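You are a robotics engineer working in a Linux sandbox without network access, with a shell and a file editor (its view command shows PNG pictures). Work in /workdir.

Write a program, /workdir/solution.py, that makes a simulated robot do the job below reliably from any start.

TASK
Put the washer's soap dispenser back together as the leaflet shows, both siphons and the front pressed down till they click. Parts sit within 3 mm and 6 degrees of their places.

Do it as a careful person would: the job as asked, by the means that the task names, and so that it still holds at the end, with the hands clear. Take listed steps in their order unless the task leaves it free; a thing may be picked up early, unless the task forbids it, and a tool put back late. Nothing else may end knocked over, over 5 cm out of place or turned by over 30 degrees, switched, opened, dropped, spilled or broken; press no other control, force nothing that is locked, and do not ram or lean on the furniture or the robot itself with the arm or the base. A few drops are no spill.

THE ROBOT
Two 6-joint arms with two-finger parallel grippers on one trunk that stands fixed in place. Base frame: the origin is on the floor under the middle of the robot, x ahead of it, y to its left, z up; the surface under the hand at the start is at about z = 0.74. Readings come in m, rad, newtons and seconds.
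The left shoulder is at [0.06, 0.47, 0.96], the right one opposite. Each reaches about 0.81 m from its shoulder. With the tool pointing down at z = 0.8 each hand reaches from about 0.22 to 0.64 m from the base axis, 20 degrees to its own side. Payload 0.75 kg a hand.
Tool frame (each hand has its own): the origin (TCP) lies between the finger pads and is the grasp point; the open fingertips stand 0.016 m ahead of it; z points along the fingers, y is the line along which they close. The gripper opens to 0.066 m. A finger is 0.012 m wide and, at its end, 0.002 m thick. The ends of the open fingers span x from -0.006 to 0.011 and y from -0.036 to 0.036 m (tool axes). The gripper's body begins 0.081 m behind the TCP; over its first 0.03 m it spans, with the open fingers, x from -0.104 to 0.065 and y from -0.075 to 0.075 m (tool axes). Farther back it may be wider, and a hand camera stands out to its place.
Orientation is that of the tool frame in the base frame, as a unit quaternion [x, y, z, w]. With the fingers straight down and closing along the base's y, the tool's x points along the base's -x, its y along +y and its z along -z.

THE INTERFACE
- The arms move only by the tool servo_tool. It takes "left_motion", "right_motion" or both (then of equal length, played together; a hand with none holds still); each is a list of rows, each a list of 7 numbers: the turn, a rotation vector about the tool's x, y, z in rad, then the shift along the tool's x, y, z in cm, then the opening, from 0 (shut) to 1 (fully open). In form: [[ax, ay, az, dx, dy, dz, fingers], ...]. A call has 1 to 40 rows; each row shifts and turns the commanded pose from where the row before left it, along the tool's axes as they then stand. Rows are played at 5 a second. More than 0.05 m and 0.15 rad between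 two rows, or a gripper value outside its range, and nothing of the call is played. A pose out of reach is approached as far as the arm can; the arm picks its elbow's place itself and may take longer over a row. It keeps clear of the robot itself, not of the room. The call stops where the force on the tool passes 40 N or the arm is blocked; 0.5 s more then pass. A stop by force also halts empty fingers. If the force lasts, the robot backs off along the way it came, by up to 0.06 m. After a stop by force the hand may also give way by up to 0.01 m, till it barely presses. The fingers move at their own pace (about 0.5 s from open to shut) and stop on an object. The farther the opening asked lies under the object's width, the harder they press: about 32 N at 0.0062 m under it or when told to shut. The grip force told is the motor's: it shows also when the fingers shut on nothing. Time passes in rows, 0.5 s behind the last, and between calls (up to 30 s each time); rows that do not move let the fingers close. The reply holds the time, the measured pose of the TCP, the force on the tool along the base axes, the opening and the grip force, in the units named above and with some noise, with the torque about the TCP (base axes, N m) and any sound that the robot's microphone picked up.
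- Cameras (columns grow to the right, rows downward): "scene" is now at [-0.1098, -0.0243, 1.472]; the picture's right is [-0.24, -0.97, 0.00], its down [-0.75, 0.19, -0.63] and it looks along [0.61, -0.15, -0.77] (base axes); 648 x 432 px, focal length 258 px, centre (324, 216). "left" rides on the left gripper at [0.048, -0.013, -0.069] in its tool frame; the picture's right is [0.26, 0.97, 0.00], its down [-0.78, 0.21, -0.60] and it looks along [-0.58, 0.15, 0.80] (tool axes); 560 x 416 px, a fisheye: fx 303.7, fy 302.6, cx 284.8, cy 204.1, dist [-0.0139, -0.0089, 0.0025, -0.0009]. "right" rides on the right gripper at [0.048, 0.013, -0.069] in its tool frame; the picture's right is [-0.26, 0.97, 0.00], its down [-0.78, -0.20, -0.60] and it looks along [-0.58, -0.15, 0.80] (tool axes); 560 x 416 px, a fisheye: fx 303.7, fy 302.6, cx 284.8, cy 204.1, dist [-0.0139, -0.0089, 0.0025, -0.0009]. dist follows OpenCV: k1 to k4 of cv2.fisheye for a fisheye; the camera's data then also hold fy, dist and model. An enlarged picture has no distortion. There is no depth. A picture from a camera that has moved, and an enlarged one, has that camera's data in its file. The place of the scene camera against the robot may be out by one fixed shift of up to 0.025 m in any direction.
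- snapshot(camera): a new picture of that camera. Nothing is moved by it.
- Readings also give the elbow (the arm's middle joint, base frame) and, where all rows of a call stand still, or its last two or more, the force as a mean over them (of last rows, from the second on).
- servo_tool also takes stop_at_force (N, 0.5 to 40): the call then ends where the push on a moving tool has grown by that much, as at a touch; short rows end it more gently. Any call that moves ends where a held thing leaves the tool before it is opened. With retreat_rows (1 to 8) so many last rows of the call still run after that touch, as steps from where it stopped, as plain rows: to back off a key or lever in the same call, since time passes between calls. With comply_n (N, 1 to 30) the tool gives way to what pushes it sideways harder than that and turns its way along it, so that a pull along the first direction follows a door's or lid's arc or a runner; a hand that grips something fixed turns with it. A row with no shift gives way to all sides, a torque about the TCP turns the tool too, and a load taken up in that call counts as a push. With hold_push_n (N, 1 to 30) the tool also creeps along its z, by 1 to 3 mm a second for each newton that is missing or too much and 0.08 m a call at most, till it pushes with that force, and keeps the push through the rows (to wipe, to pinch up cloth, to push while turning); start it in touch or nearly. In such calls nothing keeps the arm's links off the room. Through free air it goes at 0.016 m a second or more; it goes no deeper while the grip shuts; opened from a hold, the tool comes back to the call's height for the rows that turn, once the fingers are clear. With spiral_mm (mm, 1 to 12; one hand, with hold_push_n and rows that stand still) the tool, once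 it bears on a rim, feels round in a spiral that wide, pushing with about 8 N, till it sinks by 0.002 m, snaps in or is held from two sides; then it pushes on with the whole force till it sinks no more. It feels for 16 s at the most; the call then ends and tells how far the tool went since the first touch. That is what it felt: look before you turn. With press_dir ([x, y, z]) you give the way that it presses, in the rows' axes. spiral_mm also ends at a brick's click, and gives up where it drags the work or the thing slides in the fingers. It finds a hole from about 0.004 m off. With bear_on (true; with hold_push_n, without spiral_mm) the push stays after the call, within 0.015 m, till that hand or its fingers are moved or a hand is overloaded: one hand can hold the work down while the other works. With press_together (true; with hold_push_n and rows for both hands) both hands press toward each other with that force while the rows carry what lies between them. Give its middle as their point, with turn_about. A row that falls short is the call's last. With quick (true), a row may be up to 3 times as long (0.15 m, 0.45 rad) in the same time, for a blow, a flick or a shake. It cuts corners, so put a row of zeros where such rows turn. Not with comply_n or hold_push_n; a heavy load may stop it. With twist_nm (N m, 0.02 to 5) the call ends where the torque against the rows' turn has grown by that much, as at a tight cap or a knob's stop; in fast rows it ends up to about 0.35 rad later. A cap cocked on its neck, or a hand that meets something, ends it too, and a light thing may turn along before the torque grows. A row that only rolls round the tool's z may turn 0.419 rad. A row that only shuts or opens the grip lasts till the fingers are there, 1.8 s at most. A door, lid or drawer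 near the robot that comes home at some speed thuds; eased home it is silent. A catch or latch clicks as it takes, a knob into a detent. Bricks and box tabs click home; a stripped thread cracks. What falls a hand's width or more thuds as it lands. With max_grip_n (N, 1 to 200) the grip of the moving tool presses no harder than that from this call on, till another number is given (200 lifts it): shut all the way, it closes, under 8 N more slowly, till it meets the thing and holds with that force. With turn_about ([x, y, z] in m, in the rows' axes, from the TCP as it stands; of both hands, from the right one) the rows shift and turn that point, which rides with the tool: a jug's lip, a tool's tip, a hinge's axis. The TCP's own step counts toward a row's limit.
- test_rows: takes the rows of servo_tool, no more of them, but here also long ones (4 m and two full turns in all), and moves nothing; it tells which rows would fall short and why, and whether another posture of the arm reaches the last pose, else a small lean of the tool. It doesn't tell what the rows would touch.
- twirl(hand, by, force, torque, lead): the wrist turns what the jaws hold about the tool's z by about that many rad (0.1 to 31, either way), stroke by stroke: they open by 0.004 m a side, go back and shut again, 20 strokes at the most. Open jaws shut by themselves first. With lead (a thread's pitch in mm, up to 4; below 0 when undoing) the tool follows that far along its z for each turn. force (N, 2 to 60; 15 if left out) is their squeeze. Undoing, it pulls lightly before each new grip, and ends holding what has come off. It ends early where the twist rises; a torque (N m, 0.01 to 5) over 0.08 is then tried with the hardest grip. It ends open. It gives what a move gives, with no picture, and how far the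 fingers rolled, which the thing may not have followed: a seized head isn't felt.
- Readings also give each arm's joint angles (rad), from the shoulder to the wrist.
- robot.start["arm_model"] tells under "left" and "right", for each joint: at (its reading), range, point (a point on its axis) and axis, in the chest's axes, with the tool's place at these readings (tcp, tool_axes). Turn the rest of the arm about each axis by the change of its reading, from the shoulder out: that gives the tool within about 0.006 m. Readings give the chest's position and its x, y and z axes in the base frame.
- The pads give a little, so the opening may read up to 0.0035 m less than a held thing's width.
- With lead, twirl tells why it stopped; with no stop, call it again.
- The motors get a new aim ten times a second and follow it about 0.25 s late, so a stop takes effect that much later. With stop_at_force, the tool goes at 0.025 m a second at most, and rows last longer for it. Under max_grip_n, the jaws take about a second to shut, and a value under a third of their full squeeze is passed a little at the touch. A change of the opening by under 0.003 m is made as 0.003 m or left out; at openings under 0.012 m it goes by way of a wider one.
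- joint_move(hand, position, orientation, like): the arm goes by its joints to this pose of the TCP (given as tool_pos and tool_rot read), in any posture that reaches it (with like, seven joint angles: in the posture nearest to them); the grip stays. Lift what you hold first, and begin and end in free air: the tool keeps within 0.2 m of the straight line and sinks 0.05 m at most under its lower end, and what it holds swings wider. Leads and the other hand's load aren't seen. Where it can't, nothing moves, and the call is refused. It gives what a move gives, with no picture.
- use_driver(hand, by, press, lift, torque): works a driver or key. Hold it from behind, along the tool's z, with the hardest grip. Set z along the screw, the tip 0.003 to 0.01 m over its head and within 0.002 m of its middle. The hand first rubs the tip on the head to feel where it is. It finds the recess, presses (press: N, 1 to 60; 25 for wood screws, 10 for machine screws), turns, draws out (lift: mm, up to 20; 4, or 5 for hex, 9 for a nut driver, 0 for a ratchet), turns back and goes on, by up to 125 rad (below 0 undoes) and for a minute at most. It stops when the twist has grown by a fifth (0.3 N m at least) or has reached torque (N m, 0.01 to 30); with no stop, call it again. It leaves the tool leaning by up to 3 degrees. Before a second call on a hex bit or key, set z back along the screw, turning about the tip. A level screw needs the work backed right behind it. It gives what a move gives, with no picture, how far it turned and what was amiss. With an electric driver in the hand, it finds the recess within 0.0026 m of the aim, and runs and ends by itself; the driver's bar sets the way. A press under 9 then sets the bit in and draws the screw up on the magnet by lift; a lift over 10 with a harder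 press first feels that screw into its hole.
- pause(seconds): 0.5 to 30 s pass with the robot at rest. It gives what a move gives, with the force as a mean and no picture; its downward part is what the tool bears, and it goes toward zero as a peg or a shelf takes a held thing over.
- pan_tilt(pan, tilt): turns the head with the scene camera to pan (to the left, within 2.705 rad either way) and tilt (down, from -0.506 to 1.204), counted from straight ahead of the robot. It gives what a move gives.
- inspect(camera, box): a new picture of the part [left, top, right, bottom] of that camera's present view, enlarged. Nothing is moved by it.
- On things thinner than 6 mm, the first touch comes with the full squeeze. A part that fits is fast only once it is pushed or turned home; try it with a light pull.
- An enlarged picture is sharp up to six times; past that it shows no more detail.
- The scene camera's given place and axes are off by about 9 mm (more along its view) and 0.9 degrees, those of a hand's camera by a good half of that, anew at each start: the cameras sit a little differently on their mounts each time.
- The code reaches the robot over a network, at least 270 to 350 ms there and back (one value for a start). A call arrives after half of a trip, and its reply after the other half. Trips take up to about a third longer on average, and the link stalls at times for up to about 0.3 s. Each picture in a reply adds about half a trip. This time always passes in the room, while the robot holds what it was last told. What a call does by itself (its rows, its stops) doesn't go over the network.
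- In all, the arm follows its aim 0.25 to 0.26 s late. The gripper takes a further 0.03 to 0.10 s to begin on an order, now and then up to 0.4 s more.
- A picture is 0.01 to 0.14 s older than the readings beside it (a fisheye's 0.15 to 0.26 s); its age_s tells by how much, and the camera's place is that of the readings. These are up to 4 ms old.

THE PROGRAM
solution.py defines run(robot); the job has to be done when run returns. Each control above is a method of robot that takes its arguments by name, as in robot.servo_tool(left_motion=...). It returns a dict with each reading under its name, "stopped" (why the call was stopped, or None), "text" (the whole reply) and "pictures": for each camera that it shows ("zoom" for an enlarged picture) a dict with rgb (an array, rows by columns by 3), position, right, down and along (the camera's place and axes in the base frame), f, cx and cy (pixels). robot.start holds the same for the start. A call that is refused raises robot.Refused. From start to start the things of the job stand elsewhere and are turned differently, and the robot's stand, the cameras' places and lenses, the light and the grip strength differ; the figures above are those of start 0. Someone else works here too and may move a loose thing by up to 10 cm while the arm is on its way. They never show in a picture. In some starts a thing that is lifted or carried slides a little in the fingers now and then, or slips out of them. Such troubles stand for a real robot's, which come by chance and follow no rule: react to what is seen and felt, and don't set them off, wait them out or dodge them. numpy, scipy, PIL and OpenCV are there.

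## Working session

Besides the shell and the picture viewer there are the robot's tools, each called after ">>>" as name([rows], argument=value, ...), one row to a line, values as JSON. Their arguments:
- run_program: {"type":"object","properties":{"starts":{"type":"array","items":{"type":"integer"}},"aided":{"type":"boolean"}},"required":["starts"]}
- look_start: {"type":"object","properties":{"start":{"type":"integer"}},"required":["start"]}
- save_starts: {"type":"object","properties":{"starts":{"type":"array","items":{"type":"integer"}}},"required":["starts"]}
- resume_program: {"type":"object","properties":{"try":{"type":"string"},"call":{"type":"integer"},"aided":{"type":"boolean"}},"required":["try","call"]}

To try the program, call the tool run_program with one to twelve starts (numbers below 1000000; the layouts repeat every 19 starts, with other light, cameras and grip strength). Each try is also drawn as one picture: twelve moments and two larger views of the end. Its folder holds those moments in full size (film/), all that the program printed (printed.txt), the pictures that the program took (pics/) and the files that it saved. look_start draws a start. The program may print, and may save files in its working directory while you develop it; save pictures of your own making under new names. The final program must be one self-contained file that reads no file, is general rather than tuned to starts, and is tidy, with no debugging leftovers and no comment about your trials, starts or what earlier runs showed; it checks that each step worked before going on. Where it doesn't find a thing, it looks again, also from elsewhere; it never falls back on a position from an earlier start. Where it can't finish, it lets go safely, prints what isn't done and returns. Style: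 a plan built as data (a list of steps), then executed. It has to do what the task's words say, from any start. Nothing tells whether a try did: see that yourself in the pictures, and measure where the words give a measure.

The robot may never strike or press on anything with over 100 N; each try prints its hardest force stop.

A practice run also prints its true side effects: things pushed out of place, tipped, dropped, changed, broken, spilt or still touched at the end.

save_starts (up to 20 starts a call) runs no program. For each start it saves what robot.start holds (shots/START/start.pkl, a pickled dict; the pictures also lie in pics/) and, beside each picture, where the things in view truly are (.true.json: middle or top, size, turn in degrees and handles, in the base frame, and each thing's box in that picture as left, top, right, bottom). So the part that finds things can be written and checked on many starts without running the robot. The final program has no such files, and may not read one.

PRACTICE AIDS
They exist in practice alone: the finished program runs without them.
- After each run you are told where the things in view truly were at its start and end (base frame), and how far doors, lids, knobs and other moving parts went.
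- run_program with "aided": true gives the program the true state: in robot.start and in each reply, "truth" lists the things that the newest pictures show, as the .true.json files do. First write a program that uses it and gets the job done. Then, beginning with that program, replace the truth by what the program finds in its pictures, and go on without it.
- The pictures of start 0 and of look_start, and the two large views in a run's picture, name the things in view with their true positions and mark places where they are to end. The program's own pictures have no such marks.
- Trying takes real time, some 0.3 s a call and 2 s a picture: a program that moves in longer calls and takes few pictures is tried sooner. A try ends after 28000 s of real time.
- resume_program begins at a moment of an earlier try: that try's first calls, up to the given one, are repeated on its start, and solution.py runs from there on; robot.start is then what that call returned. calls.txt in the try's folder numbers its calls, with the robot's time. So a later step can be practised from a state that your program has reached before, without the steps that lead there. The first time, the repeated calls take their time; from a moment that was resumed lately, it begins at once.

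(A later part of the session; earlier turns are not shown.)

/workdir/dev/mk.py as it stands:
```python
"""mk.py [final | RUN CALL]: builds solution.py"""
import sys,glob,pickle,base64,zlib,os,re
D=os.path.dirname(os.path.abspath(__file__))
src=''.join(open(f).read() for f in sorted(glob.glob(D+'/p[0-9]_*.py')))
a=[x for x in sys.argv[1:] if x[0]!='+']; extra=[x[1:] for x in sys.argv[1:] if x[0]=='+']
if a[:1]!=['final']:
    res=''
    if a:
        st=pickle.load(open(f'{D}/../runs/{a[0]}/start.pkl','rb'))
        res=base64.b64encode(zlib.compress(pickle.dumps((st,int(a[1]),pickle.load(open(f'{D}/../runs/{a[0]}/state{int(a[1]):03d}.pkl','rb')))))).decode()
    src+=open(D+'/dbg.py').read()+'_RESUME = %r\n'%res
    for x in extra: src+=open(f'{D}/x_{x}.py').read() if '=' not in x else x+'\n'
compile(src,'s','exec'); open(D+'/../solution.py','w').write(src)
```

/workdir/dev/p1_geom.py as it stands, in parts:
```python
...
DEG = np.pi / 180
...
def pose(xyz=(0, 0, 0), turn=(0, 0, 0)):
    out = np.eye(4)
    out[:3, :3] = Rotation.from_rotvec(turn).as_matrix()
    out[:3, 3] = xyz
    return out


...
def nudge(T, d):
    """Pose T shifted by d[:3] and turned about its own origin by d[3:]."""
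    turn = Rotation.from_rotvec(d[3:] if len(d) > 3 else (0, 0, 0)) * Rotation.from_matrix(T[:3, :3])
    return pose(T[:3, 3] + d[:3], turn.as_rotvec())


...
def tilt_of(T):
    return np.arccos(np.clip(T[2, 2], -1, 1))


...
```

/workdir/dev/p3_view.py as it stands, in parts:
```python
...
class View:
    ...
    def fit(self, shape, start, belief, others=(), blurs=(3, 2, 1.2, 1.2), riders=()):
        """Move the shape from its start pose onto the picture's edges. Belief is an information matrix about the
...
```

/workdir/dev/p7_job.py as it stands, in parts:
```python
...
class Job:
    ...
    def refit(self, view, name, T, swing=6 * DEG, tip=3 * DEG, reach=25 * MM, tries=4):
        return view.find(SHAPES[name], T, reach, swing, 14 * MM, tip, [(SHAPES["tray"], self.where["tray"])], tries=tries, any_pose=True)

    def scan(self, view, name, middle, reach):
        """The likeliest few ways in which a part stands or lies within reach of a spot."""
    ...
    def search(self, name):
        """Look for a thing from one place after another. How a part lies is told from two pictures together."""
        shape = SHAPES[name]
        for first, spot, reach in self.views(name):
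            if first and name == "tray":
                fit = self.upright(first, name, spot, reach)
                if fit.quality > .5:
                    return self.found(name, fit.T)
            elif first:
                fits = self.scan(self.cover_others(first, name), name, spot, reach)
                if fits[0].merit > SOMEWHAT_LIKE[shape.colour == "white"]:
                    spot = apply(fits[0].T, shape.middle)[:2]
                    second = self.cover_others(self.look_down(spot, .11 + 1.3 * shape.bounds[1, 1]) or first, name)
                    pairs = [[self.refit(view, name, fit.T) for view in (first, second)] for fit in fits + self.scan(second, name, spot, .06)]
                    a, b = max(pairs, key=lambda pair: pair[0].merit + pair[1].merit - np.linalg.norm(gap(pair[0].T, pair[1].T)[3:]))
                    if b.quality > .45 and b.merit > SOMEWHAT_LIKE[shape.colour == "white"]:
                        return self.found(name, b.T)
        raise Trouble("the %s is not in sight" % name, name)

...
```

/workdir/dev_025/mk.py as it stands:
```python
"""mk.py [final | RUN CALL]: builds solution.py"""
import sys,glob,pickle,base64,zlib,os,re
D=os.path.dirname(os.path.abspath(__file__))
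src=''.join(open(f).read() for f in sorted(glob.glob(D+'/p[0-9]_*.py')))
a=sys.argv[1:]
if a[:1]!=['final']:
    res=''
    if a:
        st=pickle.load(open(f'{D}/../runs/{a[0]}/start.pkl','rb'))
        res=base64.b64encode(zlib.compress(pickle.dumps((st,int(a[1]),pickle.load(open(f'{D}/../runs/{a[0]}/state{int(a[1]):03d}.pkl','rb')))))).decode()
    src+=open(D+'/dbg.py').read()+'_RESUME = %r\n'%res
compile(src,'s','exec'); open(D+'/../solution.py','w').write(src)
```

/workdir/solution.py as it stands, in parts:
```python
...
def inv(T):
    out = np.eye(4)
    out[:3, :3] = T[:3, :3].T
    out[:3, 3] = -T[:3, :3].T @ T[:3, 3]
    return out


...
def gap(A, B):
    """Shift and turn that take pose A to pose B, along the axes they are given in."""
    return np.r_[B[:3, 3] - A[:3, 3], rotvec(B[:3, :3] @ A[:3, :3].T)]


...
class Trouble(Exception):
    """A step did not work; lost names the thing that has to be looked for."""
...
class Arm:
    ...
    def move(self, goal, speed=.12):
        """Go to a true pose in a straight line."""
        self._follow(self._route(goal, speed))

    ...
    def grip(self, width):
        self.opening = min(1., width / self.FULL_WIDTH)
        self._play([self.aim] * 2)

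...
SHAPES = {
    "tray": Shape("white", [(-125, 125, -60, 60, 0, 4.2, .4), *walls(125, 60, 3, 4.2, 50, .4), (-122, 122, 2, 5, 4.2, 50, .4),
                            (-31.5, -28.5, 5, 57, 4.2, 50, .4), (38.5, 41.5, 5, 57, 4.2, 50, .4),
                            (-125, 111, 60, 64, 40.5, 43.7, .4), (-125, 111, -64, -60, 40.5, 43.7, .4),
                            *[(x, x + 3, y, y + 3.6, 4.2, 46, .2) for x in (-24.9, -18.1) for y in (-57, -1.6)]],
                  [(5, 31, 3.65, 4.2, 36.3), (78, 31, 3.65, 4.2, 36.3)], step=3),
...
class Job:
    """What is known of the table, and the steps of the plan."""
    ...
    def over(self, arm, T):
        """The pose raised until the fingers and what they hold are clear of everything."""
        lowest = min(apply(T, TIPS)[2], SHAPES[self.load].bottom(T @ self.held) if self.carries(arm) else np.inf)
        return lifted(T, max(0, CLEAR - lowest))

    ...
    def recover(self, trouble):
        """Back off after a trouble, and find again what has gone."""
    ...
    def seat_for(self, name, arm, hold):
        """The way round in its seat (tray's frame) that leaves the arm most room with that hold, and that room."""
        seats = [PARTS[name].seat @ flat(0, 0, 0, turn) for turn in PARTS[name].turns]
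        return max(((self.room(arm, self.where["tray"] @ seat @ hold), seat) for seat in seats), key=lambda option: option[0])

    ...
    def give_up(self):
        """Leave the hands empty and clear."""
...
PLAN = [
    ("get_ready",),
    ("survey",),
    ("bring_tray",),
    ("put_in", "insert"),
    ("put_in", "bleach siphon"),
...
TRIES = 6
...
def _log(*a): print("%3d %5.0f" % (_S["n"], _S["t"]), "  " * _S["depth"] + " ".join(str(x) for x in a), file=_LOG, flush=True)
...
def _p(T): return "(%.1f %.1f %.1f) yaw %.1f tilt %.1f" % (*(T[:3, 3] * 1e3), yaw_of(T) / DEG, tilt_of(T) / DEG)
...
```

```bash
cd /workdir/dev; sed -n 340,660p p7*.py
```

```text
        self.found("tray", arm.level(self.see(arm, "tray", 45 * MM), yaw_of(tray)))
        offset = (self.where["tray"] - tray)[:3, 3]
        hold = inv(self.take("tray", Grip(arm, hold, UP, 3 * MM, False)))
        for T in [self.where["tray"]] + [nudge(T, np.array([0, offset[1], self.where["tray"][2, 3] - TABLE])) for T in stops]:
            arm.move(lifted(T @ hold, 8 * MM), .1)
            self.found("tray", T)
        arm.move(lifted(T @ hold, -MM), .03)
        self.clear_away()
        self.search("tray")
        miss = gap(nudge(self.where["tray"], offset), T)
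        if np.hypot(*miss[:2]) > .04 or abs(miss[5]) > 12 * DEG:
            raise Trouble("the tray has not come along")

    # ---- choosing a grip

    def room(self, arm, T):
        return min(arm.room(lifted(T, dz)) for dz in (0, CLEAR - TABLE))

    def seat_for(self, name, arm, hold):
        """The way round in its seat (tray's frame) that leaves the arm most room with that hold, and that room."""
        seats = [PARTS[name].seat @ flat(0, 0, 0, turn) for turn in PARTS[name].turns]
        return max(((self.room(arm, self.where["tray"] @ seat @ hold), seat) for seat in seats), key=lambda option: option[0])

    def tab_grips(self, name, arm):
        """The grips on a part's tab with which the arm reaches its seat, each with its worth."""
        part = PARTS[name]
        for yaw, lean in itertools.product((0, np.pi), np.arange(-35, 11, 5) * DEG):
            hold = part.tab @ pinch(part.tips, yaw, lean)
            room = self.seat_for(name, arm, hold)[0]
            if room > 0:
                yield min(room, .3) - .2 * abs(lean - part.lean) - 2 * (lean - part.lean) ** 2, Grip(arm, hold, UP, part.thick, True)

    def other_grips(self, name, arm):
        """The grips from above on a toppled part, with the fingertips no lower than just on the table."""
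        shape, T = SHAPES[name], self.where[name]
        for (spot, thick), roll, flip in itertools.product(PARTS[name].spots, np.arange(0, 360, 12) * DEG, (0, np.pi)):
            tool = T @ spot @ pose(turn=(0, roll, 0)) @ flat(0, 0, 0, flip) @ pose(-PADS)
            if tool[2, 2] < -.7:
                hand = gripper(opening(thick))
                sunk = max(0, shape.bottom(T) - 1.5 * MM - hand.bottom(tool))
                hold = inv(T) @ lifted(tool, sunk)
                if sunk < 6.5 * MM and not any(shape.meets(gripper(width), hold, MM) for width in (opening(thick), thick + 7 * MM)):
                    yield -1 - tool[2, 2] - 40 * sunk, Grip(arm, hold, -hold[:3, 2], thick, False)

    def reachable(self, name, grips):
        """Those of the grips that can be had where the part lies, marked down where the hand comes near other things."""
        shape, T = SHAPES[name], self.where[name]
        for worth, grip in grips:
            tool, hand = T @ grip.hold, gripper(opening(grip.thick))
            room = self.room(grip.arm, tool) if tool[2, 2] < -.7 and hand.bottom(tool) > shape.bottom(T) - 2 * MM else -1
            if room > 0:
                near = sum(any(other.meets(hand, inv(at) @ tool, margin) for other, at in self.others(name)) for margin in (-2 * MM, 2 * MM))
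                yield worth + min(room, .3) - .4 * near - .3 * (grip.arm is self.left), grip

    def meeting(self, name, first):
        """The pose in which to hold out a part taken with the first grip, and the other hand's grip on its tab."""
        giver, taker, options = first.arm, self.other_arm(first.arm), []
        for worth, second in self.tab_grips(name, taker):
            if not gripper(first.thick).meets(gripper(opening(second.thick)), inv(first.hold) @ second.hold, 4 * MM):
                a, b = first.hold[:3, 2], second.hold[:3, 2]
                facing = aligned([unit(a - b), unit(a + b)], [(0, 1 if giver is self.right else -1, 0), -UP]) @ pose(-first.hold[:3, 3])
                for turn in itertools.product((0, .3, -.3), (0, .4, -.4), (0,)):
                    T = pose(MEETING, turn) @ facing
                    room = min(giver.room(T @ first.hold), taker.room(T @ second.hold))
                    if room > .1:
                        options.append((worth + min(room, .5) - .1 * np.abs(turn).sum(), (T, second)))
        return best(options)

    def choose(self, name):
        """The best grip on a part: by its tab, or else one that leaves the tab free for the other hand."""
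        arms = (self.right, self.left)
        options = list(self.reachable(name, [option for arm in arms for option in self.tab_grips(name, arm)]))
        if tilt_of(self.where[name]) > 25 * DEG:
            others = self.reachable(name, [option for arm in arms for option in self.other_grips(name, arm)])
            others = sorted(others, key=lambda option: -option[0])[:24]
            options += itertools.islice(((worth, grip) for worth, grip in others if self.meeting(name, grip)), 1)
        return best(options)

    # ---- a part

    def pinched(self, name, held):
        """The pose in the hand with the tab flat between the pads."""
        tab = held @ PARTS[name].tab
        across = tab[:3, 1] * np.sign(tab[1, 1])
        held = pose(PADS, np.cross(across, [0, 1, 0])) @ pose(-PADS) @ held
        return nudge(held, np.array([0, -(held @ PARTS[name].tab)[1, 3], 0]))

    def check_load(self):
        if self.grip.arm.width < 2 * MM:
            raise Trouble("the %s has slipped out of the fingers" % self.load)

    def see_load(self, view):
        """Find how the part lies between the pads: it may have slid or swung there."""
        arm, name, fits = self.grip.arm, self.load, []
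        eye = inv(arm.tool) @ view.camera
        for drop, swing in itertools.product(np.arange(0, 19, 6) * MM, (0, -9 * DEG, 9 * DEG)):
            slip = pose(PADS + drop * -arm.tool[2, :3], (0, swing, 0)) @ pose(-PADS)
            start = inv(eye) @ self.pinched(name, slip @ self.held)
            lever = np.eye(6)
            lever[:3, 3:] = np.cross(apply(inv(eye), PADS) - start[:3, 3], np.eye(3))
            axes = np.kron(np.eye(2), eye[:3, :3]) @ lever
            belief = axes.T @ np.diag(np.array([3 * MM, .7 * MM, 3 * MM, .7 * DEG, 5 * DEG, .7 * DEG]) ** -2.) @ axes
            fits.append(view.fit(SHAPES[name], start, belief, [(SHAPES["tray"], inv(view.camera) @ self.where["tray"])]))
            if fits[0].quality > .65:
                break
        fit = max(fits, key=lambda fit: fit.quality + .08 * (fit is fits[0]))
        if fit.quality < .25:
            raise Trouble("the %s is not seen in the hand" % name)
        self.held = eye @ fit.T
        self.where[name] = arm.tool @ self.held

    def lookout(self, arm):
        """The pose from which a hand sees the tray and the back of the front."""
        side = 1 if arm is self.right else -1
        return self.where["tray"] @ flat(0, side * .15, .165, -side * 40 * DEG) @ DOWN @ pose(turn=(0, -38 * DEG, 0))

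    def see_both(self, reach):
        """Find the held part and the tray in one picture."""
        self.check_load()
        arm, first, edge_on = self.grip.arm, reach > 20 * MM, PARTS[self.load].edge_on
        view = arm.look()
        self.where[self.load] = arm.tool @ self.held
        if not edge_on:
            self.see_load(view)
        tray = self.find_near(view, "tray", reach, (3 if first else .4) * DEG)
        self.found("tray", arm.level(tray) if first else tray)
        if edge_on and not first:
            view = self.other_arm(arm).look()
            view.camera = tray @ inv(self.find_near(view, "tray", 45 * MM)) @ view.camera
            self.see_load(view)

    def approach(self, name, grip):
        """Look at a part from some way off, on the way to a grip. Returns how far it is from where it was thought."""
        arm, guess = grip.arm, self.where[name]
        arm.grip(opening(grip.thick))
        arm.move(self.over(arm, self.before(name, grip, 42 * MM)))
        self.found(name, self.see(arm, name, 35 * MM, (4 if tilt_of(guess) < 10 * DEG else 8) * DEG))
        return gap(guess, self.where[name])

    def hold(self, name, grip):
        held = self.take(name, grip)
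        self.load, self.grip, self.held = name, grip, self.pinched(name, held) if grip.by_tab else held
        grip.arm.clicked = False

    def fetch(self, name):
        """Take a part from the table and lift it."""
        grip = self.choose(name)
        if grip is None and tilt_of(self.where[name]) < 25 * DEG:
            self.bring_tray()
            grip = self.choose(name)
        if grip is None:
            raise Trouble("no hand can take the %s where it lies" % name, name)
        self.park(self.other_arm(grip.arm))
        offset, seen = self.approach(name, grip), self.where[name]
        if tilt_of(seen) < 10 * DEG:
            self.align_head(offset[:3] * [1, 1, 0])
            self.found(name, seen)
        elif np.linalg.norm(offset[3:]) > 6 * DEG:
            grip = self.choose(name) or grip
            self.park(self.other_arm(grip.arm))
            self.approach(name, grip)
        self.hold(name, grip)
        self.picked = self.where[name]
        self.rise(grip.arm)
        self.check_load()

    def hand_over(self):
        """Hold a part that had toppled out to the other hand, which takes it by its tab."""
        name, giver = self.load, self.grip.arm
        plan = self.meeting(name, self.grip._replace(hold=inv(self.held)))
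        if plan is None:
            raise Trouble("the other hand cannot take over the %s" % name)
        giver.move(lifted(giver.tool, max(0, MEETING[2] - 40 * MM - giver.tool[2, 3])))
        giver.move(plan[0] @ inv(self.held))
        self.check_load()
        self.found(name, giver.tool @ self.held)
        self.approach(name, plan[1])
        self.hold(name, plan[1])
        self.let_go(giver)
        giver.shift(-70 * MM * giver.tool[:3, 2], .06)
        self.park(giver)

    def line_up(self, seat):
        """Hold the part where its way in begins. Returns how much too low it is."""
        arm, part = self.grip.arm, PARTS[self.load]
        start = pose(part.way[0]) @ seat
        for higher in (12 * MM, 0, 0, 0, 0):
            goal = lifted(self.where["tray"] @ start, higher) @ inv(self.held)
            arm.settle(goal, 3 * MM if higher else .7 * part.within, self.held[:3, 3])
            self.see_both((9 if higher else 6) * MM)
            miss = gap(arm.tool @ self.held, self.where["tray"] @ start)
            if not higher and np.hypot(*miss[:2]) < part.within and np.linalg.norm(miss[3:]) < 1.5 * DEG:
                break
        if np.hypot(*miss[:2]) > 4 * MM:
            raise Trouble("the %s does not line up with its seat" % self.load)
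        return miss[2]

    def let_down(self, too_low):
        """Follow the part's way in, feeling round where it catches. Returns whether it has gone in."""
        arm, axes = self.grip.arm, self.where["tray"][:3, :3]
        steps = np.diff(PARTS[self.load].way, axis=0)
        steps[0, 2] += too_low
        for step, after in zip(steps, [*steps[1:], None]):
            short = arm.shift(axes @ step)[2]
            if short < -4 * MM and (after is None or after[2] < -2 * MM):
                for aside in np.diff(FEEL, axis=0) * MM:
                    short = arm.shift(axes @ [*aside, 0])[2]
                    if short > -2.5 * MM:
                        break
                else:
                    return arm.clicked or after is None and short > -7 * MM
        return True

    def lower(self):
        """Carry the part to the tray and let it down into its seat."""
        arm, name = self.grip.arm, self.load
        watchers = [self.other_arm(arm)] * PARTS[name].edge_on
        if min([self.seat_for(name, arm, inv(self.held))[0]] + [watcher.room(self.lookout(watcher)) for watcher in watchers]) < 0:
            self.bring_tray()
        seat = self.seat_for(name, arm, inv(self.held))[1]
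        aside = np.array([0, 50 * MM * np.sign(arm.chain.shoulder[1]), 0])
        arm.move(self.over(arm, nudge(self.where["tray"] @ seat @ inv(self.held), aside)))
        self.see_both(30 * MM)
        arm.move(self.over(arm, self.where["tray"] @ seat @ inv(self.held)))
        for watcher in watchers:
            watcher.grip(Arm.FULL_WIDTH)
            watcher.move(self.lookout(watcher))
        for _ in range(4):
            too_low, top = self.line_up(seat), arm.tool[2, 3]
            if self.let_down(too_low):
                return self.check_load()
            arm.shift([0, 0, top + 10 * MM - arm.goal_pose[2, 3]])
            self.see_both(12 * MM)
        raise Trouble("the %s does not go into its seat" % name)

    def off_seat(self, name):
        """Look at a part in the tray. Returns how far (m) and by what turn (rad) it is off its seat."""
        arm, part = self.grip.arm, PARTS[name]
        self.found("tray", arm.level(self.see(arm, "tray", 14 * MM)))
        self.found(name, self.see(arm, name, 14 * MM))
        return part.gap(self.where["tray"] @ part.seat, self.where[name])

    def put_in(self, name):
        """Fetch a part and set it into its seat, where it has to click or to be seen in place."""
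        if name in self.seated:
            return
        if not self.load:
            self.fetch(name)
        if not self.grip.by_tab:
            self.hand_over()
        self.lower()
        arm, part = self.grip.arm, PARTS[name]
        self.where[name] = arm.tool @ self.held
        arm.press(34 if part.clicks else 4, 10 * MM)
        if part.clicks and not arm.clicked:
            raise Trouble("the %s has not clicked" % name)
        self.let_go(arm)
        if not part.clicks:
            miss = self.off_seat(name)
            if np.hypot(*miss[:2]) > 5 * MM or miss[2] > 4 * MM or np.linalg.norm(miss[3:]) > 6 * DEG:
                raise Trouble("the %s is not in its seat" % name)
        self.seated.append(name)
        self.found("tray", self.where["tray"])

    def put_back(self):
        """Set the part in the hand down where it was picked up."""
        arm = self.grip.arm
        goal = self.picked @ inv(self.held) if self.room(arm, self.picked @ inv(self.held)) > 0 else None
        if goal is None:
            goal = PARK[arm.side]
            goal = lifted(goal, TABLE + 6 * MM - SHAPES[self.load].bottom(goal @ self.held))
        arm.move(self.over(arm, goal))
        arm.settle(lifted(goal, 40 * MM))
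        for _ in range(8):
            if arm.shift([0, 0, -5 * MM])[2] < -3 * MM:
                break
        self.let_go(arm)

    def give_up(self):
        """Leave the hands empty and clear."""
        for action in [self.clear_away] + [self.put_back, self.clear_away] * bool(self.load):
            try:
                action()
            except Trouble as trouble:
                print("While letting go:", trouble)


PLAN = [
    ("get_ready",),
    ("survey",),
    ("bring_tray",),
    ("put_in", "insert"),
    ("put_in", "bleach siphon"),
    ("put_in", "softener siphon"),
    ("put_in", "divider"),
    ("put_in", "front"),
    ("clear_away",),
]
TRIES = 6


def run(robot):
    job = Job(robot)
    for number, (step, *things) in enumerate(PLAN):
        trouble = None
        for _ in range(TRIES):
            try:
                if trouble:
                    job.recover(trouble)
                getattr(job, step)(*things)
                break
            except (Trouble, robot.Refused) as new:
                trouble = new if isinstance(new, Trouble) else Trouble(str(new))
                print("Trouble:", trouble)
        else:
            job.give_up()
            print("Not done:", "; ".join(" ".join(left) for left in PLAN[number:]))
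            return
    print("The dispenser is put together.")
```

```bash
cd /workdir/dev; python3 - <<'E'
s=open('p7_job.py').read()
old="""                    pairs = [[self.refit(view, name, fit.T) for view in (first, second)] for fit in fits + self.scan(second, name, spot, .06)]
"""
new="""                    poses = [fit.T for fit in fits + self.scan(second, name, spot, .09)]
                    poses += [nudge(T @ pose(shape.middle), np.r_[0, 0, 0, 0, 0, np.pi]) @ pose(-shape.middle) for T in poses if tilt_of(T) > 25 * DEG]
                    pairs = [[self.refit(view, name, T) for view in (first, second)] for T in poses]
"""
assert old in s
s=s.replace(old,new)
open('p7_job.py','w').write(s)
E
cat t35.py; cat sm.py
```

```text
from t32 import *
ims=[]
for run,name,tr,head,hand,where in records():
    if sys.argv[1:] and name[:3] not in sys.argv[1]: continue
    job=object.__new__(Job); job.where=where; job.seated=[]; S=SHAPES[name]; c=np.array(tr['centre']); t=time.time()
    for o in list(where):
        if o not in ('tray',name) and list(PARTS).index(o)<list(PARTS).index(name): del where[o]
    fits=job.scan(job.cover_others(head,name),name,c[:2]+[.02,-.03],.15); spot=apply(fits[0].T,S.middle)[:2]; second=job.cover_others(hand or head,name)
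    pairs=[[job.refit(v,name,f.T) for v in (head,second)] for f in fits+job.scan(second,name,spot,.06)]
    s=np.array([a.merit+b.merit-np.linalg.norm(gap(a.T,b.T)[3:]) for a,b in pairs]); a,b=pairs[s.argmax()]
    ok=np.array([abs(tilt_of(y.T)/DEG-tr['tilt'])<13 and np.linalg.norm(apply(y.T,S.middle)-c)<.025 for x,y in pairs])
    print('%s %s t%d: first %.2f  a %.2f b %.2f q%.2f t%.0f d%s margin %.1f %.0fs'%(run[9:],name[:4],tr['tilt'],fits[0].merit,a.merit,b.merit,b.quality,tilt_of(b.T)/DEG,np.rint((apply(b.T,S.middle)-c)*1e3).astype(int),s[ok].max(initial=-5)-s[~ok].max(initial=-5),time.time()-t),flush=True)
    if not ok[s.argmax()]: ims+=[crop(head,S,a.T,c,run[9:]+name),crop(second,S,b.T,c,'')]
if ims: sheet(ims,'/tmp/a.jpg',4)
"""sm.py FROM [TO]: short summaries"""
import sys,glob,re
lo=int(sys.argv[1]); hi=int(sys.argv[2]) if len(sys.argv)>2 else 9999
for r in sorted(glob.glob('/workdir/runs/*')):
    n=r.split('/')[-1]
    if not n[:3].isdigit() or not lo<=int(n[:3])<=hi: continue
    try: L=open(r+'/log.txt').read().splitlines()
    except OSError: print(n,'no log'); continue
    print('#',n,L[-1][:9] if L else ''); cur=''; q={}; out=[]
    def flush():
        global cur,q,out
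        if cur and (q or out): print('  ',cur,' '.join('%s%.2f'%kv for kv in q.items()),'|',' '.join(out))
        q={}; out=[]
    lastf=''; lastz=0
    for l in L:
        t=l[10:].strip()
        if t.startswith('=='): flush(); lastz=0; cur=l[:3]+' '+t[3:].replace('put_in ','')[:8]
        elif m:=re.match(r'(find|fit) (\w+).*? q([\d.]+)',t):
            k='h' if m[1]=='fit' else 't' if m[2]=='tray' else 'p'; q[k]=min(q.get(k,1),float(m[3]))
        elif t.startswith('!!'): out.append('@%s %s'%(l[:3],t[11:100].replace('the right hand was stopped: stopped in ','')))
        elif t.startswith('see_both'):
            z=float(re.findall(r'-?[\d.]+',t.split('pads')[1])[2]); off=re.findall(r'-?[\d.]+',t)[:2]
            if abs(z-lastz)>2: out.append('z%.0f'%z); lastz=z
        elif t.startswith('line_up'): out.append('L%s(%s,%s)'%(t.split()[1],*off))
        elif t.startswith('shift') and out and out[-1][0] in 'Ls': out.append('s%.0f'%float(re.search(r'short \[(.*?)\]',t)[1].split()[-1]))
        elif t.startswith('_bear') and not t.startswith('_bear 0'): lastf=t.split()[1]
        elif t.startswith('press'): out.append(('click' if 'True' in t else 'press')+lastf)
        elif t.startswith('off_seat'): out.append('['+' '.join('%.0f'%float(x) for x in re.findall(r'-?[\d.]+',t))+']')
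        elif t.startswith('>') and 'heard: snap' not in t and 'stop' not in t: out.append('@%s %s'%(l[:3],t[:50]))
        elif 'Traceback' in t or 'Error' in l: out.append(l[:100])
    flush()
```

```bash
cd /workdir/dev; cat > x_drop.py <<'E'
_TRUE = {"insert": "prewash insert", "divider": "soap divider", "front": "dispenser front"}
_lower = Job.lower
def _truth(self, name):
    truth = self.left.robot._r.snapshot(camera="scene").get("truth"); _S["n"] += 1
    if truth:
        truth = truth["things"] if isinstance(truth, dict) else truth
        for t in truth:
            if t["name"] == _TRUE.get(name, name): _log("TRUTH", name, np.array(t["centre"]) * 1e3, t["yaw"], t.get("tilt"))
def _drop(self):
    name = self.load; self.dropped = getattr(self, "dropped", [])
    if name not in self.dropped and name[:3] in _WHICH:
        self.dropped.append(name)
        rng = np.random.default_rng(int(abs(self.where["tray"][1, 3]) * 1e7) + len(name)); arm = self.grip.arm
        goal = self.over(arm, self.where["tray"] @ self.seat_for(name, arm, inv(self.held))[1] @ inv(self.held))
        arm.move(nudge(arm.tool, gap(arm.tool, goal) * rng.uniform(.0, .7)))
        try: arm.move(nudge(arm.tool, np.r_[0, 0, .0, rng.uniform(-.3, .3, 2), 0]))
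        except Trouble: pass
        arm.grip(.04); arm.grip(0); _log("DROPPED", name)
    _lower(self)
Job.lower = _drop
_search = Job.search
def _searchw(self, name):
    try: _search(self, name)
    finally:
        if name != "tray": _log("SEARCHED", _p(self.where[name] @ pose(SHAPES[name].middle))); _truth(self, name)
Job.search = _searchw
def _run(robot):
    job = Job(robot)
    for step, *things in PLAN:
        trouble = None
        for _ in range(TRIES):
            try:
                if trouble: job.recover(trouble)
                getattr(job, step)(*things); break
            except (Trouble, robot.Refused) as new:
                trouble = new if isinstance(new, Trouble) else Trouble(str(new)); print("Trouble:", trouble)
        else:
            job.give_up(); print("Not done:", step, things)
_WHICH = "ins ble sof div fro"
E
python3 mk.py; tail -3 ../solution.py | cut -c1-200
```

```text
    except Exception: _log(_tb.format_exc()); print(_tb.format_exc()[-600:])
    finally: _flush()
_RESUME = ''
```

>>> run_program(starts=[21,22,23,24,25,26,27,28])

```text
start 21: the program ran to its end; ended at 620 s after 239 calls; force stops 0; side effects: none; picture: runs/031_start21/film.png
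truly, at the start (base frame, m): soap dispenser middle [0.378, 0.171, 0.765], turned -103.0 degrees; soap divider middle [0.366, -0.328, 0.778], turned -100.0 degrees; prewash insert middle [0.314, -0.148, 0.778], turned -109.0 degrees; bleach siphon middle [0.335, -0.249, 0.774], turned -100.0 degrees; softener siphon middle [0.422, -0.263, 0.774], turned -100.0 degrees; dispenser front middle [0.354, -0.401, 0.786], turned -100.0 degrees; draining board middle [0.376, -0.271, 0.752], turned -100.0 degrees; dispenser leaflet middle [0.739, 0.097, 0.873], turned -77.0 degrees
truly, at the end (base frame, m): soap dispenser middle [0.367, 0.024, 0.765], turned 180.0 degrees; soap divider middle [0.387, 0.051, 0.776], turned 0.0 degrees; prewash insert middle [0.444, -0.008, 0.776], turned 179.0 degrees; bleach siphon middle [0.362, -0.007, 0.775], turned 0.0 degrees; softener siphon middle [0.289, -0.007, 0.775], turned 1.0 degrees; dispenser front middle [0.236, 0.024, 0.78], turned 180.0 degrees; bottom letter boxes door middle [0.497, -0.656, 1.07], turned to 0.0 degrees (shut 0.0, open 105.0); draining board middle [0.376, -0.271, 0.752], turned -100.0 degrees; network plug middle [0.516, -0.488, 0.746], turned 90.0 degrees; teal t-shirt middle [0.579, 0.483, 0.781], its own corners (two of the hem, then the upper outer ends) [[0.644, 0.483, 0.746], [0.583, 0.481, 0.746], [0.545, 0.577, 0.746], [0.63, 0.402, 0.746]], the middle of its top edge [0.504, 0.512, 0.751], 18% lying open; network plug middle [0.516, -0.532, 0.746], turned 90.0 degrees; third letter boxes door middle [0.497, -0.656, 1.21], turned to 0.0 degrees (shut 0.0, open 105.0); power plug middle [0.518, -0.588, 0.745], turned 90.0 degrees; blue network lead middle [0.648, -0.51, 0.743]; power plug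 middle [0.518, -0.632, 0.745], turned 90.0 degrees; washing tub middle [0.665, 0.49, 0.777], turned 0.0 degrees
truly, parts that move: bottom letter boxes door turns from 0 (shut) to 105 (open) degrees: 0 at the start, 0 to 0 on the way, 0 at the end; third letter boxes door turns from 0 (shut) to 105 (open) degrees: 0 at the start, 0 to 0 on the way, 0 at the end
The dispenser is put together.

start 22: the program ran to its end; ended at 568 s after 212 calls; force stops 0; side effects: none; picture: runs/031_start22/film.png
truly, at the start (base frame, m): soap dispenser middle [0.393, 0.175, 0.765], turned 146.0 degrees; soap divider middle [0.414, -0.297, 0.778], turned -95.0 degrees; prewash insert middle [0.37, -0.101, 0.778], turned 151.0 degrees; bleach siphon middle [0.393, -0.239, 0.774], turned -100.0 degrees; softener siphon middle [0.464, -0.229, 0.774], turned -95.0 degrees; dispenser front middle [0.406, -0.371, 0.786], turned -95.0 degrees; draining board middle [0.419, -0.24, 0.752], turned -95.0 degrees
truly, at the end (base frame, m): soap dispenser middle [0.368, 0.031, 0.765], turned -180.0 degrees; soap divider middle [0.388, 0.059, 0.776], turned 0.0 degrees; prewash insert middle [0.446, 0.002, 0.776], turned -180.0 degrees; bleach siphon middle [0.363, 0.0, 0.775], turned 0.0 degrees; softener siphon middle [0.29, 0.0, 0.775], turned 180.0 degrees; dispenser front middle [0.237, 0.031, 0.78], turned -180.0 degrees; bottom letter boxes door middle [0.547, -0.606, 1.07], turned to 0.0 degrees (shut 0.0, open 105.0); draining board middle [0.42, -0.24, 0.752], turned -96.0 degrees; network plug middle [0.566, -0.438, 0.746], turned 90.0 degrees; third letter boxes door middle [0.547, -0.606, 1.21], turned to 0.0 degrees (shut 0.0, open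 105.0); network plug middle [0.566, -0.482, 0.746], turned 90.0 degrees; power plug middle [0.568, -0.538, 0.745], turned 90.0 degrees; power plug middle [0.568, -0.582, 0.745], turned 90.0 degrees; teal t-shirt middle [0.63, 0.533, 0.781], its own corners (two of the hem, then the upper outer ends) [[0.694, 0.533, 0.746], [0.633, 0.53, 0.746], [0.595, 0.627, 0.746], [0.68, 0.452, 0.746]], the middle of its top edge [0.555, 0.562, 0.751], 18% lying open; blue network lead middle [0.698, -0.46, 0.743]; black power lead middle [0.698, -0.56, 0.742]
truly, parts that move: bottom letter boxes door turns from 0 (shut) to 105 (open) degrees: 0 at the start, 0 to 0 on the way, 0 at the end; third letter boxes door turns from 0 (shut) to 105 (open) degrees: 0 at the start, 0 to 0 on the way, 0 at the end
The dispenser is put together.

start 23: the program ran to its end; ended at 656 s after 245 calls; force stops 0; side effects: none; picture: runs/031_start23/film.png
truly, at the start (base frame, m): soap dispenser middle [0.412, 0.12, 0.765], turned -8.0 degrees; soap divider middle [0.413, -0.341, 0.778], turned -87.0 degrees; prewash insert middle [0.351, -0.148, 0.778], turned -33.0 degrees; bleach siphon middle [0.365, -0.27, 0.774], turned -87.0 degrees; softener siphon middle [0.437, -0.256, 0.774], turned -106.0 degrees; dispenser front middle [0.416, -0.416, 0.786], turned -87.0 degrees; draining board middle [0.41, -0.283, 0.752], turned -87.0 degrees
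truly, at the end (base frame, m): soap dispenser middle [0.37, 0.014, 0.765], turned 180.0 degrees; soap divider middle [0.39, 0.042, 0.776], turned 0.0 degrees; prewash insert middle [0.447, -0.016, 0.776], turned 0.0 degrees; bleach siphon middle [0.364, -0.017, 0.775], turned 180.0 degrees; softener siphon middle [0.291, -0.016, 0.775], turned 0.0 degrees; dispenser front middle [0.239, 0.015, 0.78], turned 180.0 degrees; bottom letter boxes door middle [0.497, -0.656, 1.07], turned to 0.0 degrees (shut 0.0, open 105.0); draining board middle [0.411, -0.284, 0.752], turned -87.0 degrees; network plug middle [0.516, -0.488, 0.746], turned 90.0 degrees; teal t-shirt middle [0.579, 0.483, 0.781], its own corners (two of the hem, then the upper outer ends) [[0.644, 0.483, 0.746], [0.583, 0.481, 0.746], [0.545, 0.577, 0.746], [0.63, 0.402, 0.746]], the middle of its top edge [0.504, 0.512, 0.751], 18% lying open; network plug middle [0.516, -0.532, 0.746], turned 90.0 degrees; third letter boxes door middle [0.497, -0.656, 1.21], turned to 0.0 degrees (shut 0.0, open 105.0); power plug middle [0.518, -0.588, 0.745], turned 90.0 degrees; blue network lead middle [0.648, -0.51, 0.743]; power plug middle [0.518, -0.632, 0.745], turned 90.0 degrees; washing tub middle [0.665, 0.49, 0.777], turned 0.0 degrees
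truly, parts that move: bottom letter boxes door turns from 0 (shut) to 105 (open) degrees: 0 at the start, 0 to 0 on the way, 0 at the end; third letter boxes door turns from 0 (shut) to 105 (open) degrees: 0 at the start, 0 to 0 on the way, 0 at the end
Trouble: the right hand cannot reach there
The dispenser is put together.

start 24: the program ran to its end; ended at 595 s after 229 calls; force stops 0; side effects: none; picture: runs/031_start24/film.png
truly, at the start (base frame, m): soap dispenser middle [0.484, 0.178, 0.765], turned -30.0 degrees; soap divider middle [0.426, -0.283, 0.778], turned -99.0 degrees; prewash insert middle [0.468, -0.083, 0.778], turned 30.0 degrees; bleach siphon middle [0.395, -0.203, 0.774], turned -99.0 degrees; softener siphon middle [0.481, -0.218, 0.774], turned -99.0 degrees; dispenser front middle [0.414, -0.356, 0.786], turned -99.0 degrees; draining board middle [0.436, -0.225, 0.752], turned -99.0 degrees
truly, at the end (base frame, m): soap dispenser middle [0.369, 0.047, 0.765], turned -179.0 degrees; soap divider middle [0.389, 0.074, 0.776], turned 1.0 degrees; prewash insert middle [0.446, 0.017, 0.776], turned 2.0 degrees; bleach siphon middle [0.365, 0.015, 0.775], turned 1.0 degrees; softener siphon middle [0.292, 0.015, 0.775], turned -179.0 degrees; dispenser front middle [0.238, 0.045, 0.78], turned -179.0 degrees; bottom letter boxes door middle [0.547, -0.606, 1.07], turned to 0.0 degrees (shut 0.0, open 105.0); draining board middle [0.435, -0.225, 0.752], turned -99.0 degrees; network plug middle [0.566, -0.438, 0.746], turned 90.0 degrees; third letter boxes door middle [0.547, -0.606, 1.21], turned to 0.0 degrees (shut 0.0, open 105.0); network plug middle [0.566, -0.482, 0.746], turned 90.0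 degrees; power plug middle [0.568, -0.538, 0.745], turned 90.0 degrees; power plug middle [0.568, -0.582, 0.745], turned 90.0 degrees; teal t-shirt middle [0.63, 0.533, 0.781], its own corners (two of the hem, then the upper outer ends) [[0.694, 0.533, 0.746], [0.633, 0.53, 0.746], [0.595, 0.627, 0.746], [0.68, 0.452, 0.746]], the middle of its top edge [0.555, 0.562, 0.751], 18% lying open; blue network lead middle [0.698, -0.46, 0.743]; black power lead middle [0.698, -0.56, 0.742]
truly, parts that move: bottom letter boxes door turns from 0 (shut) to 105 (open) degrees: 0 at the start, 0 to 0 on the way, 0 at the end; third letter boxes door turns from 0 (shut) to 105 (open) degrees: 0 at the start, 0 to 0 on the way, 0 at the end
The dispenser is put together.

start 25: the program ran to its end; ended at 851 s after 314 calls; force stops 0; side effects: none; picture: runs/031_start25/film.png
truly, at the start (base frame, m): soap dispenser middle [0.428, 0.089, 0.765], turned -145.0 degrees; soap divider middle [0.439, -0.399, 0.778], turned -89.0 degrees; prewash insert middle [0.477, -0.149, 0.777], turned -79.0 degrees; bleach siphon middle [0.394, -0.327, 0.774], turned -89.0 degrees; softener siphon middle [0.482, -0.326, 0.774], turned -89.0 degrees; dispenser front middle [0.44, -0.474, 0.786], turned -89.0 degrees; draining board middle [0.438, -0.341, 0.752], turned -89.0 degrees; network plug middle [0.566, -0.538, 0.746], turned 90.0 degrees; network plug middle [0.566, -0.582, 0.746], turned 90.0 degrees; dispenser leaflet middle [0.786, -0.173, 0.873], turned -77.0 degrees
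truly, at the end (base frame, m): soap dispenser middle [0.364, 0.043, 0.765], turned -178.0 degrees; soap divider middle [0.383, 0.071, 0.776], turned 2.0 degrees; prewash insert middle [0.441, 0.016, 0.776], turned 3.0 degrees; bleach siphon middle [0.36, 0.012, 0.775], turned -178.0 degrees; softener siphon middle [0.287, 0.009, 0.775], turned -179.0 degrees; dispenser front middle [0.233, 0.038, 0.78], turned -178.0 degrees; draining board middle [0.437, -0.34, 0.752], turned -89.0 degrees; teal t-shirt middle [0.63, 0.433, 0.781], its own corners (two of the hem, then the upper outer ends) [[0.694, 0.433, 0.746], [0.633, 0.43, 0.746], [0.595, 0.527, 0.746], [0.68, 0.352, 0.746]], the middle of its top edge [0.555, 0.462, 0.751], 18% lying open; network plug middle [0.566, -0.538, 0.746], turned 90.0 degrees; bottom letter boxes door middle [0.547, -0.706, 1.07], turned to 0.0 degrees (shut 0.0, open 105.0); network plug middle [0.566, -0.582, 0.746], turned 90.0 degrees; third letter boxes door middle [0.547, -0.706, 1.21], turned to 0.0 degrees (shut 0.0, open 105.0); power plug middle [0.568, -0.638, 0.745], turned 90.0 degrees; washing tub middle [0.715, 0.44, 0.777], turned 0.0 degrees; blue network lead middle [0.698, -0.56, 0.743]; power plug middle [0.568, -0.682, 0.745], turned 90.0 degrees
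truly, parts that move: bottom letter boxes door turns from 0 (shut) to 105 (open) degrees: 0 at the start, 0 to 0 on the way, 0 at the end; third letter boxes door turns from 0 (shut) to 105 (open) degrees: 0 at the start, 0 to 0 on the way, 0 at the end
Trouble: the right hand was stopped: stopped in row 5 (right hand): the held thing left the tool; the commanded pose is now the measured one
The dispenser is put together.

start 26: the program ran to its end; ended at 590 s after 225 calls; force stops 0; side effects: none; picture: runs/031_start26/film.png
truly, at the start (base frame, m): soap dispenser middle [0.457, 0.192, 0.765], turned -145.0 degrees; soap divider middle [0.432, -0.289, 0.778], turned -91.0 degrees; prewash insert middle [0.375, -0.098, 0.778], turned -117.0 degrees; bleach siphon middle [0.39, -0.215, 0.774], turned -91.0 degrees; softener siphon middle [0.478, -0.217, 0.774], turned -91.0 degrees; dispenser front middle [0.431, -0.364, 0.786], turned -91.0 degrees; draining board middle [0.434, -0.231, 0.752], turned -91.0 degrees
truly, at the end (base frame, m): soap dispenser middle [0.368, 0.028, 0.765], turned -179.0 degrees; soap divider middle [0.388, 0.057, 0.776], turned 1.0 degrees; prewash insert middle [0.445, -0.001, 0.776], turned -178.0 degrees; bleach siphon middle [0.364, -0.003, 0.775], turned -179.0 degrees; softener siphon middle [0.291, -0.004, 0.775], turned 2.0 degrees; dispenser front middle [0.237, 0.026, 0.78], turned -179.0 degrees; bottom letter boxes door middle [0.547, -0.606, 1.07], turned to 0.0 degrees (shut 0.0, open 105.0); draining board middle [0.433, -0.231, 0.752], turned -91.0 degrees; network plug middle [0.566, -0.438, 0.746], turned 90.0 degrees; third letter boxes door middle [0.547, -0.606, 1.21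], turned to 0.0 degrees (shut 0.0, open 105.0); network plug middle [0.566, -0.482, 0.746], turned 90.0 degrees; power plug middle [0.568, -0.538, 0.745], turned 90.0 degrees; power plug middle [0.568, -0.582, 0.745], turned 90.0 degrees; teal t-shirt middle [0.63, 0.533, 0.781], its own corners (two of the hem, then the upper outer ends) [[0.694, 0.533, 0.746], [0.633, 0.53, 0.746], [0.595, 0.627, 0.746], [0.68, 0.452, 0.746]], the middle of its top edge [0.555, 0.562, 0.751], 18% lying open; blue network lead middle [0.698, -0.46, 0.743]; black power lead middle [0.698, -0.56, 0.742]
truly, parts that move: bottom letter boxes door turns from 0 (shut) to 105 (open) degrees: 0 at the start, 0 to 0 on the way, 0 at the end; third letter boxes door turns from 0 (shut) to 105 (open) degrees: 0 at the start, 0 to 0 on the way, 0 at the end
The dispenser is put together.

start 27: the program ran to its end; ended at 549 s after 209 calls; force stops 0; side effects: none; picture: runs/031_start27/film.png
truly, at the start (base frame, m): soap dispenser middle [0.42, 0.114, 0.765], turned -75.0 degrees; soap divider middle [0.392, -0.342, 0.778], turned -89.0 degrees; prewash insert middle [0.428, -0.09, 0.777], turned -73.0 degrees; bleach siphon middle [0.327, -0.252, 0.774], turned 62.0 degrees; softener siphon middle [0.417, -0.23, 0.774], turned 156.0 degrees; dispenser front middle [0.393, -0.416, 0.786], turned -89.0 degrees; draining board middle [0.391, -0.284, 0.752], turned -89.0 degrees
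truly, at the end (base frame, m): soap dispenser middle [0.369, 0.038, 0.765], turned 178.0 degrees; soap divider middle [0.39, 0.065, 0.776], turned -2.0 degrees; prewash insert middle [0.444, 0.005, 0.776], turned -1.0 degrees; bleach siphon middle [0.363, 0.007, 0.775], turned 178.0 degrees; softener siphon middle [0.29, 0.01, 0.775], turned -2.0 degrees; dispenser front middle [0.238, 0.043, 0.78], turned 178.0 degrees; draining board middle [0.391, -0.284, 0.752], turned -89.0 degrees; bottom letter boxes door middle [0.497, -0.656, 1.07], turned to 0.0 degrees (shut 0.0, open 105.0); network plug middle [0.516, -0.488, 0.746], turned 90.0 degrees; teal t-shirt middle [0.58, 0.483, 0.781], its own corners (two of the hem, then the upper outer ends) [[0.644, 0.483, 0.746], [0.583, 0.48, 0.746], [0.545, 0.577, 0.746], [0.63, 0.402, 0.746]], the middle of its top edge [0.505, 0.512, 0.751], 18% lying open; network plug middle [0.516, -0.532, 0.746], turned 90.0 degrees; third letter boxes door middle [0.497, -0.656, 1.21], turned to 0.0 degrees (shut 0.0, open 105.0); power plug middle [0.518, -0.588, 0.745], turned 90.0 degrees; blue network lead middle [0.648, -0.51, 0.743]; power plug middle [0.518, -0.632, 0.745], turned 90.0 degrees; washing tub middle [0.665, 0.49, 0.777], turned 0.0 degrees
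truly, parts that move: bottom letter boxes door turns from 0 (shut) to 105 (open) degrees: 0 at the start, 0 to 0 on the way, 0 at the end; third letter boxes door turns from 0 (shut) to 105 (open) degrees: 0 at the start, 0 to 0 on the way, 0 at the end
The dispenser is put together.

start 28: the program ran to its end; ended at 551 s after 206 calls; force stops 0; side effects: none; picture: runs/031_start28/film.png
truly, at the start (base frame, m): soap dispenser middle [0.419, 0.119, 0.765], turned -95.0 degrees; soap divider middle [0.372, -0.326, 0.778], turned -89.0 degrees; prewash insert middle [0.4, -0.127, 0.778], turned 159.0 degrees; bleach siphon middle [0.327, -0.254, 0.774], turned -89.0 degrees; softener siphon middle [0.399, -0.243, 0.774], turned 117.0 degrees; dispenser front middle [0.374, -0.401, 0.786], turned -89.0 degrees; draining board middle [0.371, -0.268, 0.752], turned -89.0 degrees; dispenser leaflet middle [0.726, 0.002, 0.873], turned -94.0 degrees
truly, at the end (base frame, m): soap dispenser middle [0.37, 0.018, 0.765], turned 179.0 degrees; soap divider middle [0.39, 0.044, 0.776], turned -1.0 degrees; prewash insert middle [0.447, -0.014, 0.776], turned -1.0 degrees; bleach siphon middle [0.365, -0.013, 0.775], turned -1.0 degrees; softener siphon middle [0.292, -0.012, 0.775], turned -1.0 degrees; dispenser front middle [0.239, 0.019, 0.78], turned 179.0 degrees; bottom letter boxes door middle [0.497, -0.656, 1.07], turned to 0.0 degrees (shut 0.0, open 105.0); draining board middle [0.371, -0.268, 0.752], turned -89.0 degrees; network plug middle [0.516, -0.488, 0.746], turned 90.0 degrees; teal t-shirt middle [0.58, 0.483, 0.781], its own corners (two of the hem, then the upper outer ends) [[0.644, 0.483, 0.746], [0.583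, 0.48, 0.746], [0.545, 0.577, 0.746], [0.63, 0.402, 0.746]], the middle of its top edge [0.505, 0.512, 0.751], 18% lying open; network plug middle [0.516, -0.532, 0.746], turned 90.0 degrees; third letter boxes door middle [0.497, -0.656, 1.21], turned to 0.0 degrees (shut 0.0, open 105.0); power plug middle [0.518, -0.588, 0.745], turned 90.0 degrees; blue network lead middle [0.648, -0.51, 0.743]; power plug middle [0.518, -0.632, 0.745], turned 90.0 degrees; washing tub middle [0.665, 0.49, 0.777], turned 0.0 degrees
truly, parts that move: bottom letter boxes door turns from 0 (shut) to 105 (open) degrees: 0 at the start, 0 to 0 on the way, 0 at the end; third letter boxes door turns from 0 (shut) to 105 (open) degrees: 0 at the start, 0 to 0 on the way, 0 at the end
The dispenser is put together.
```

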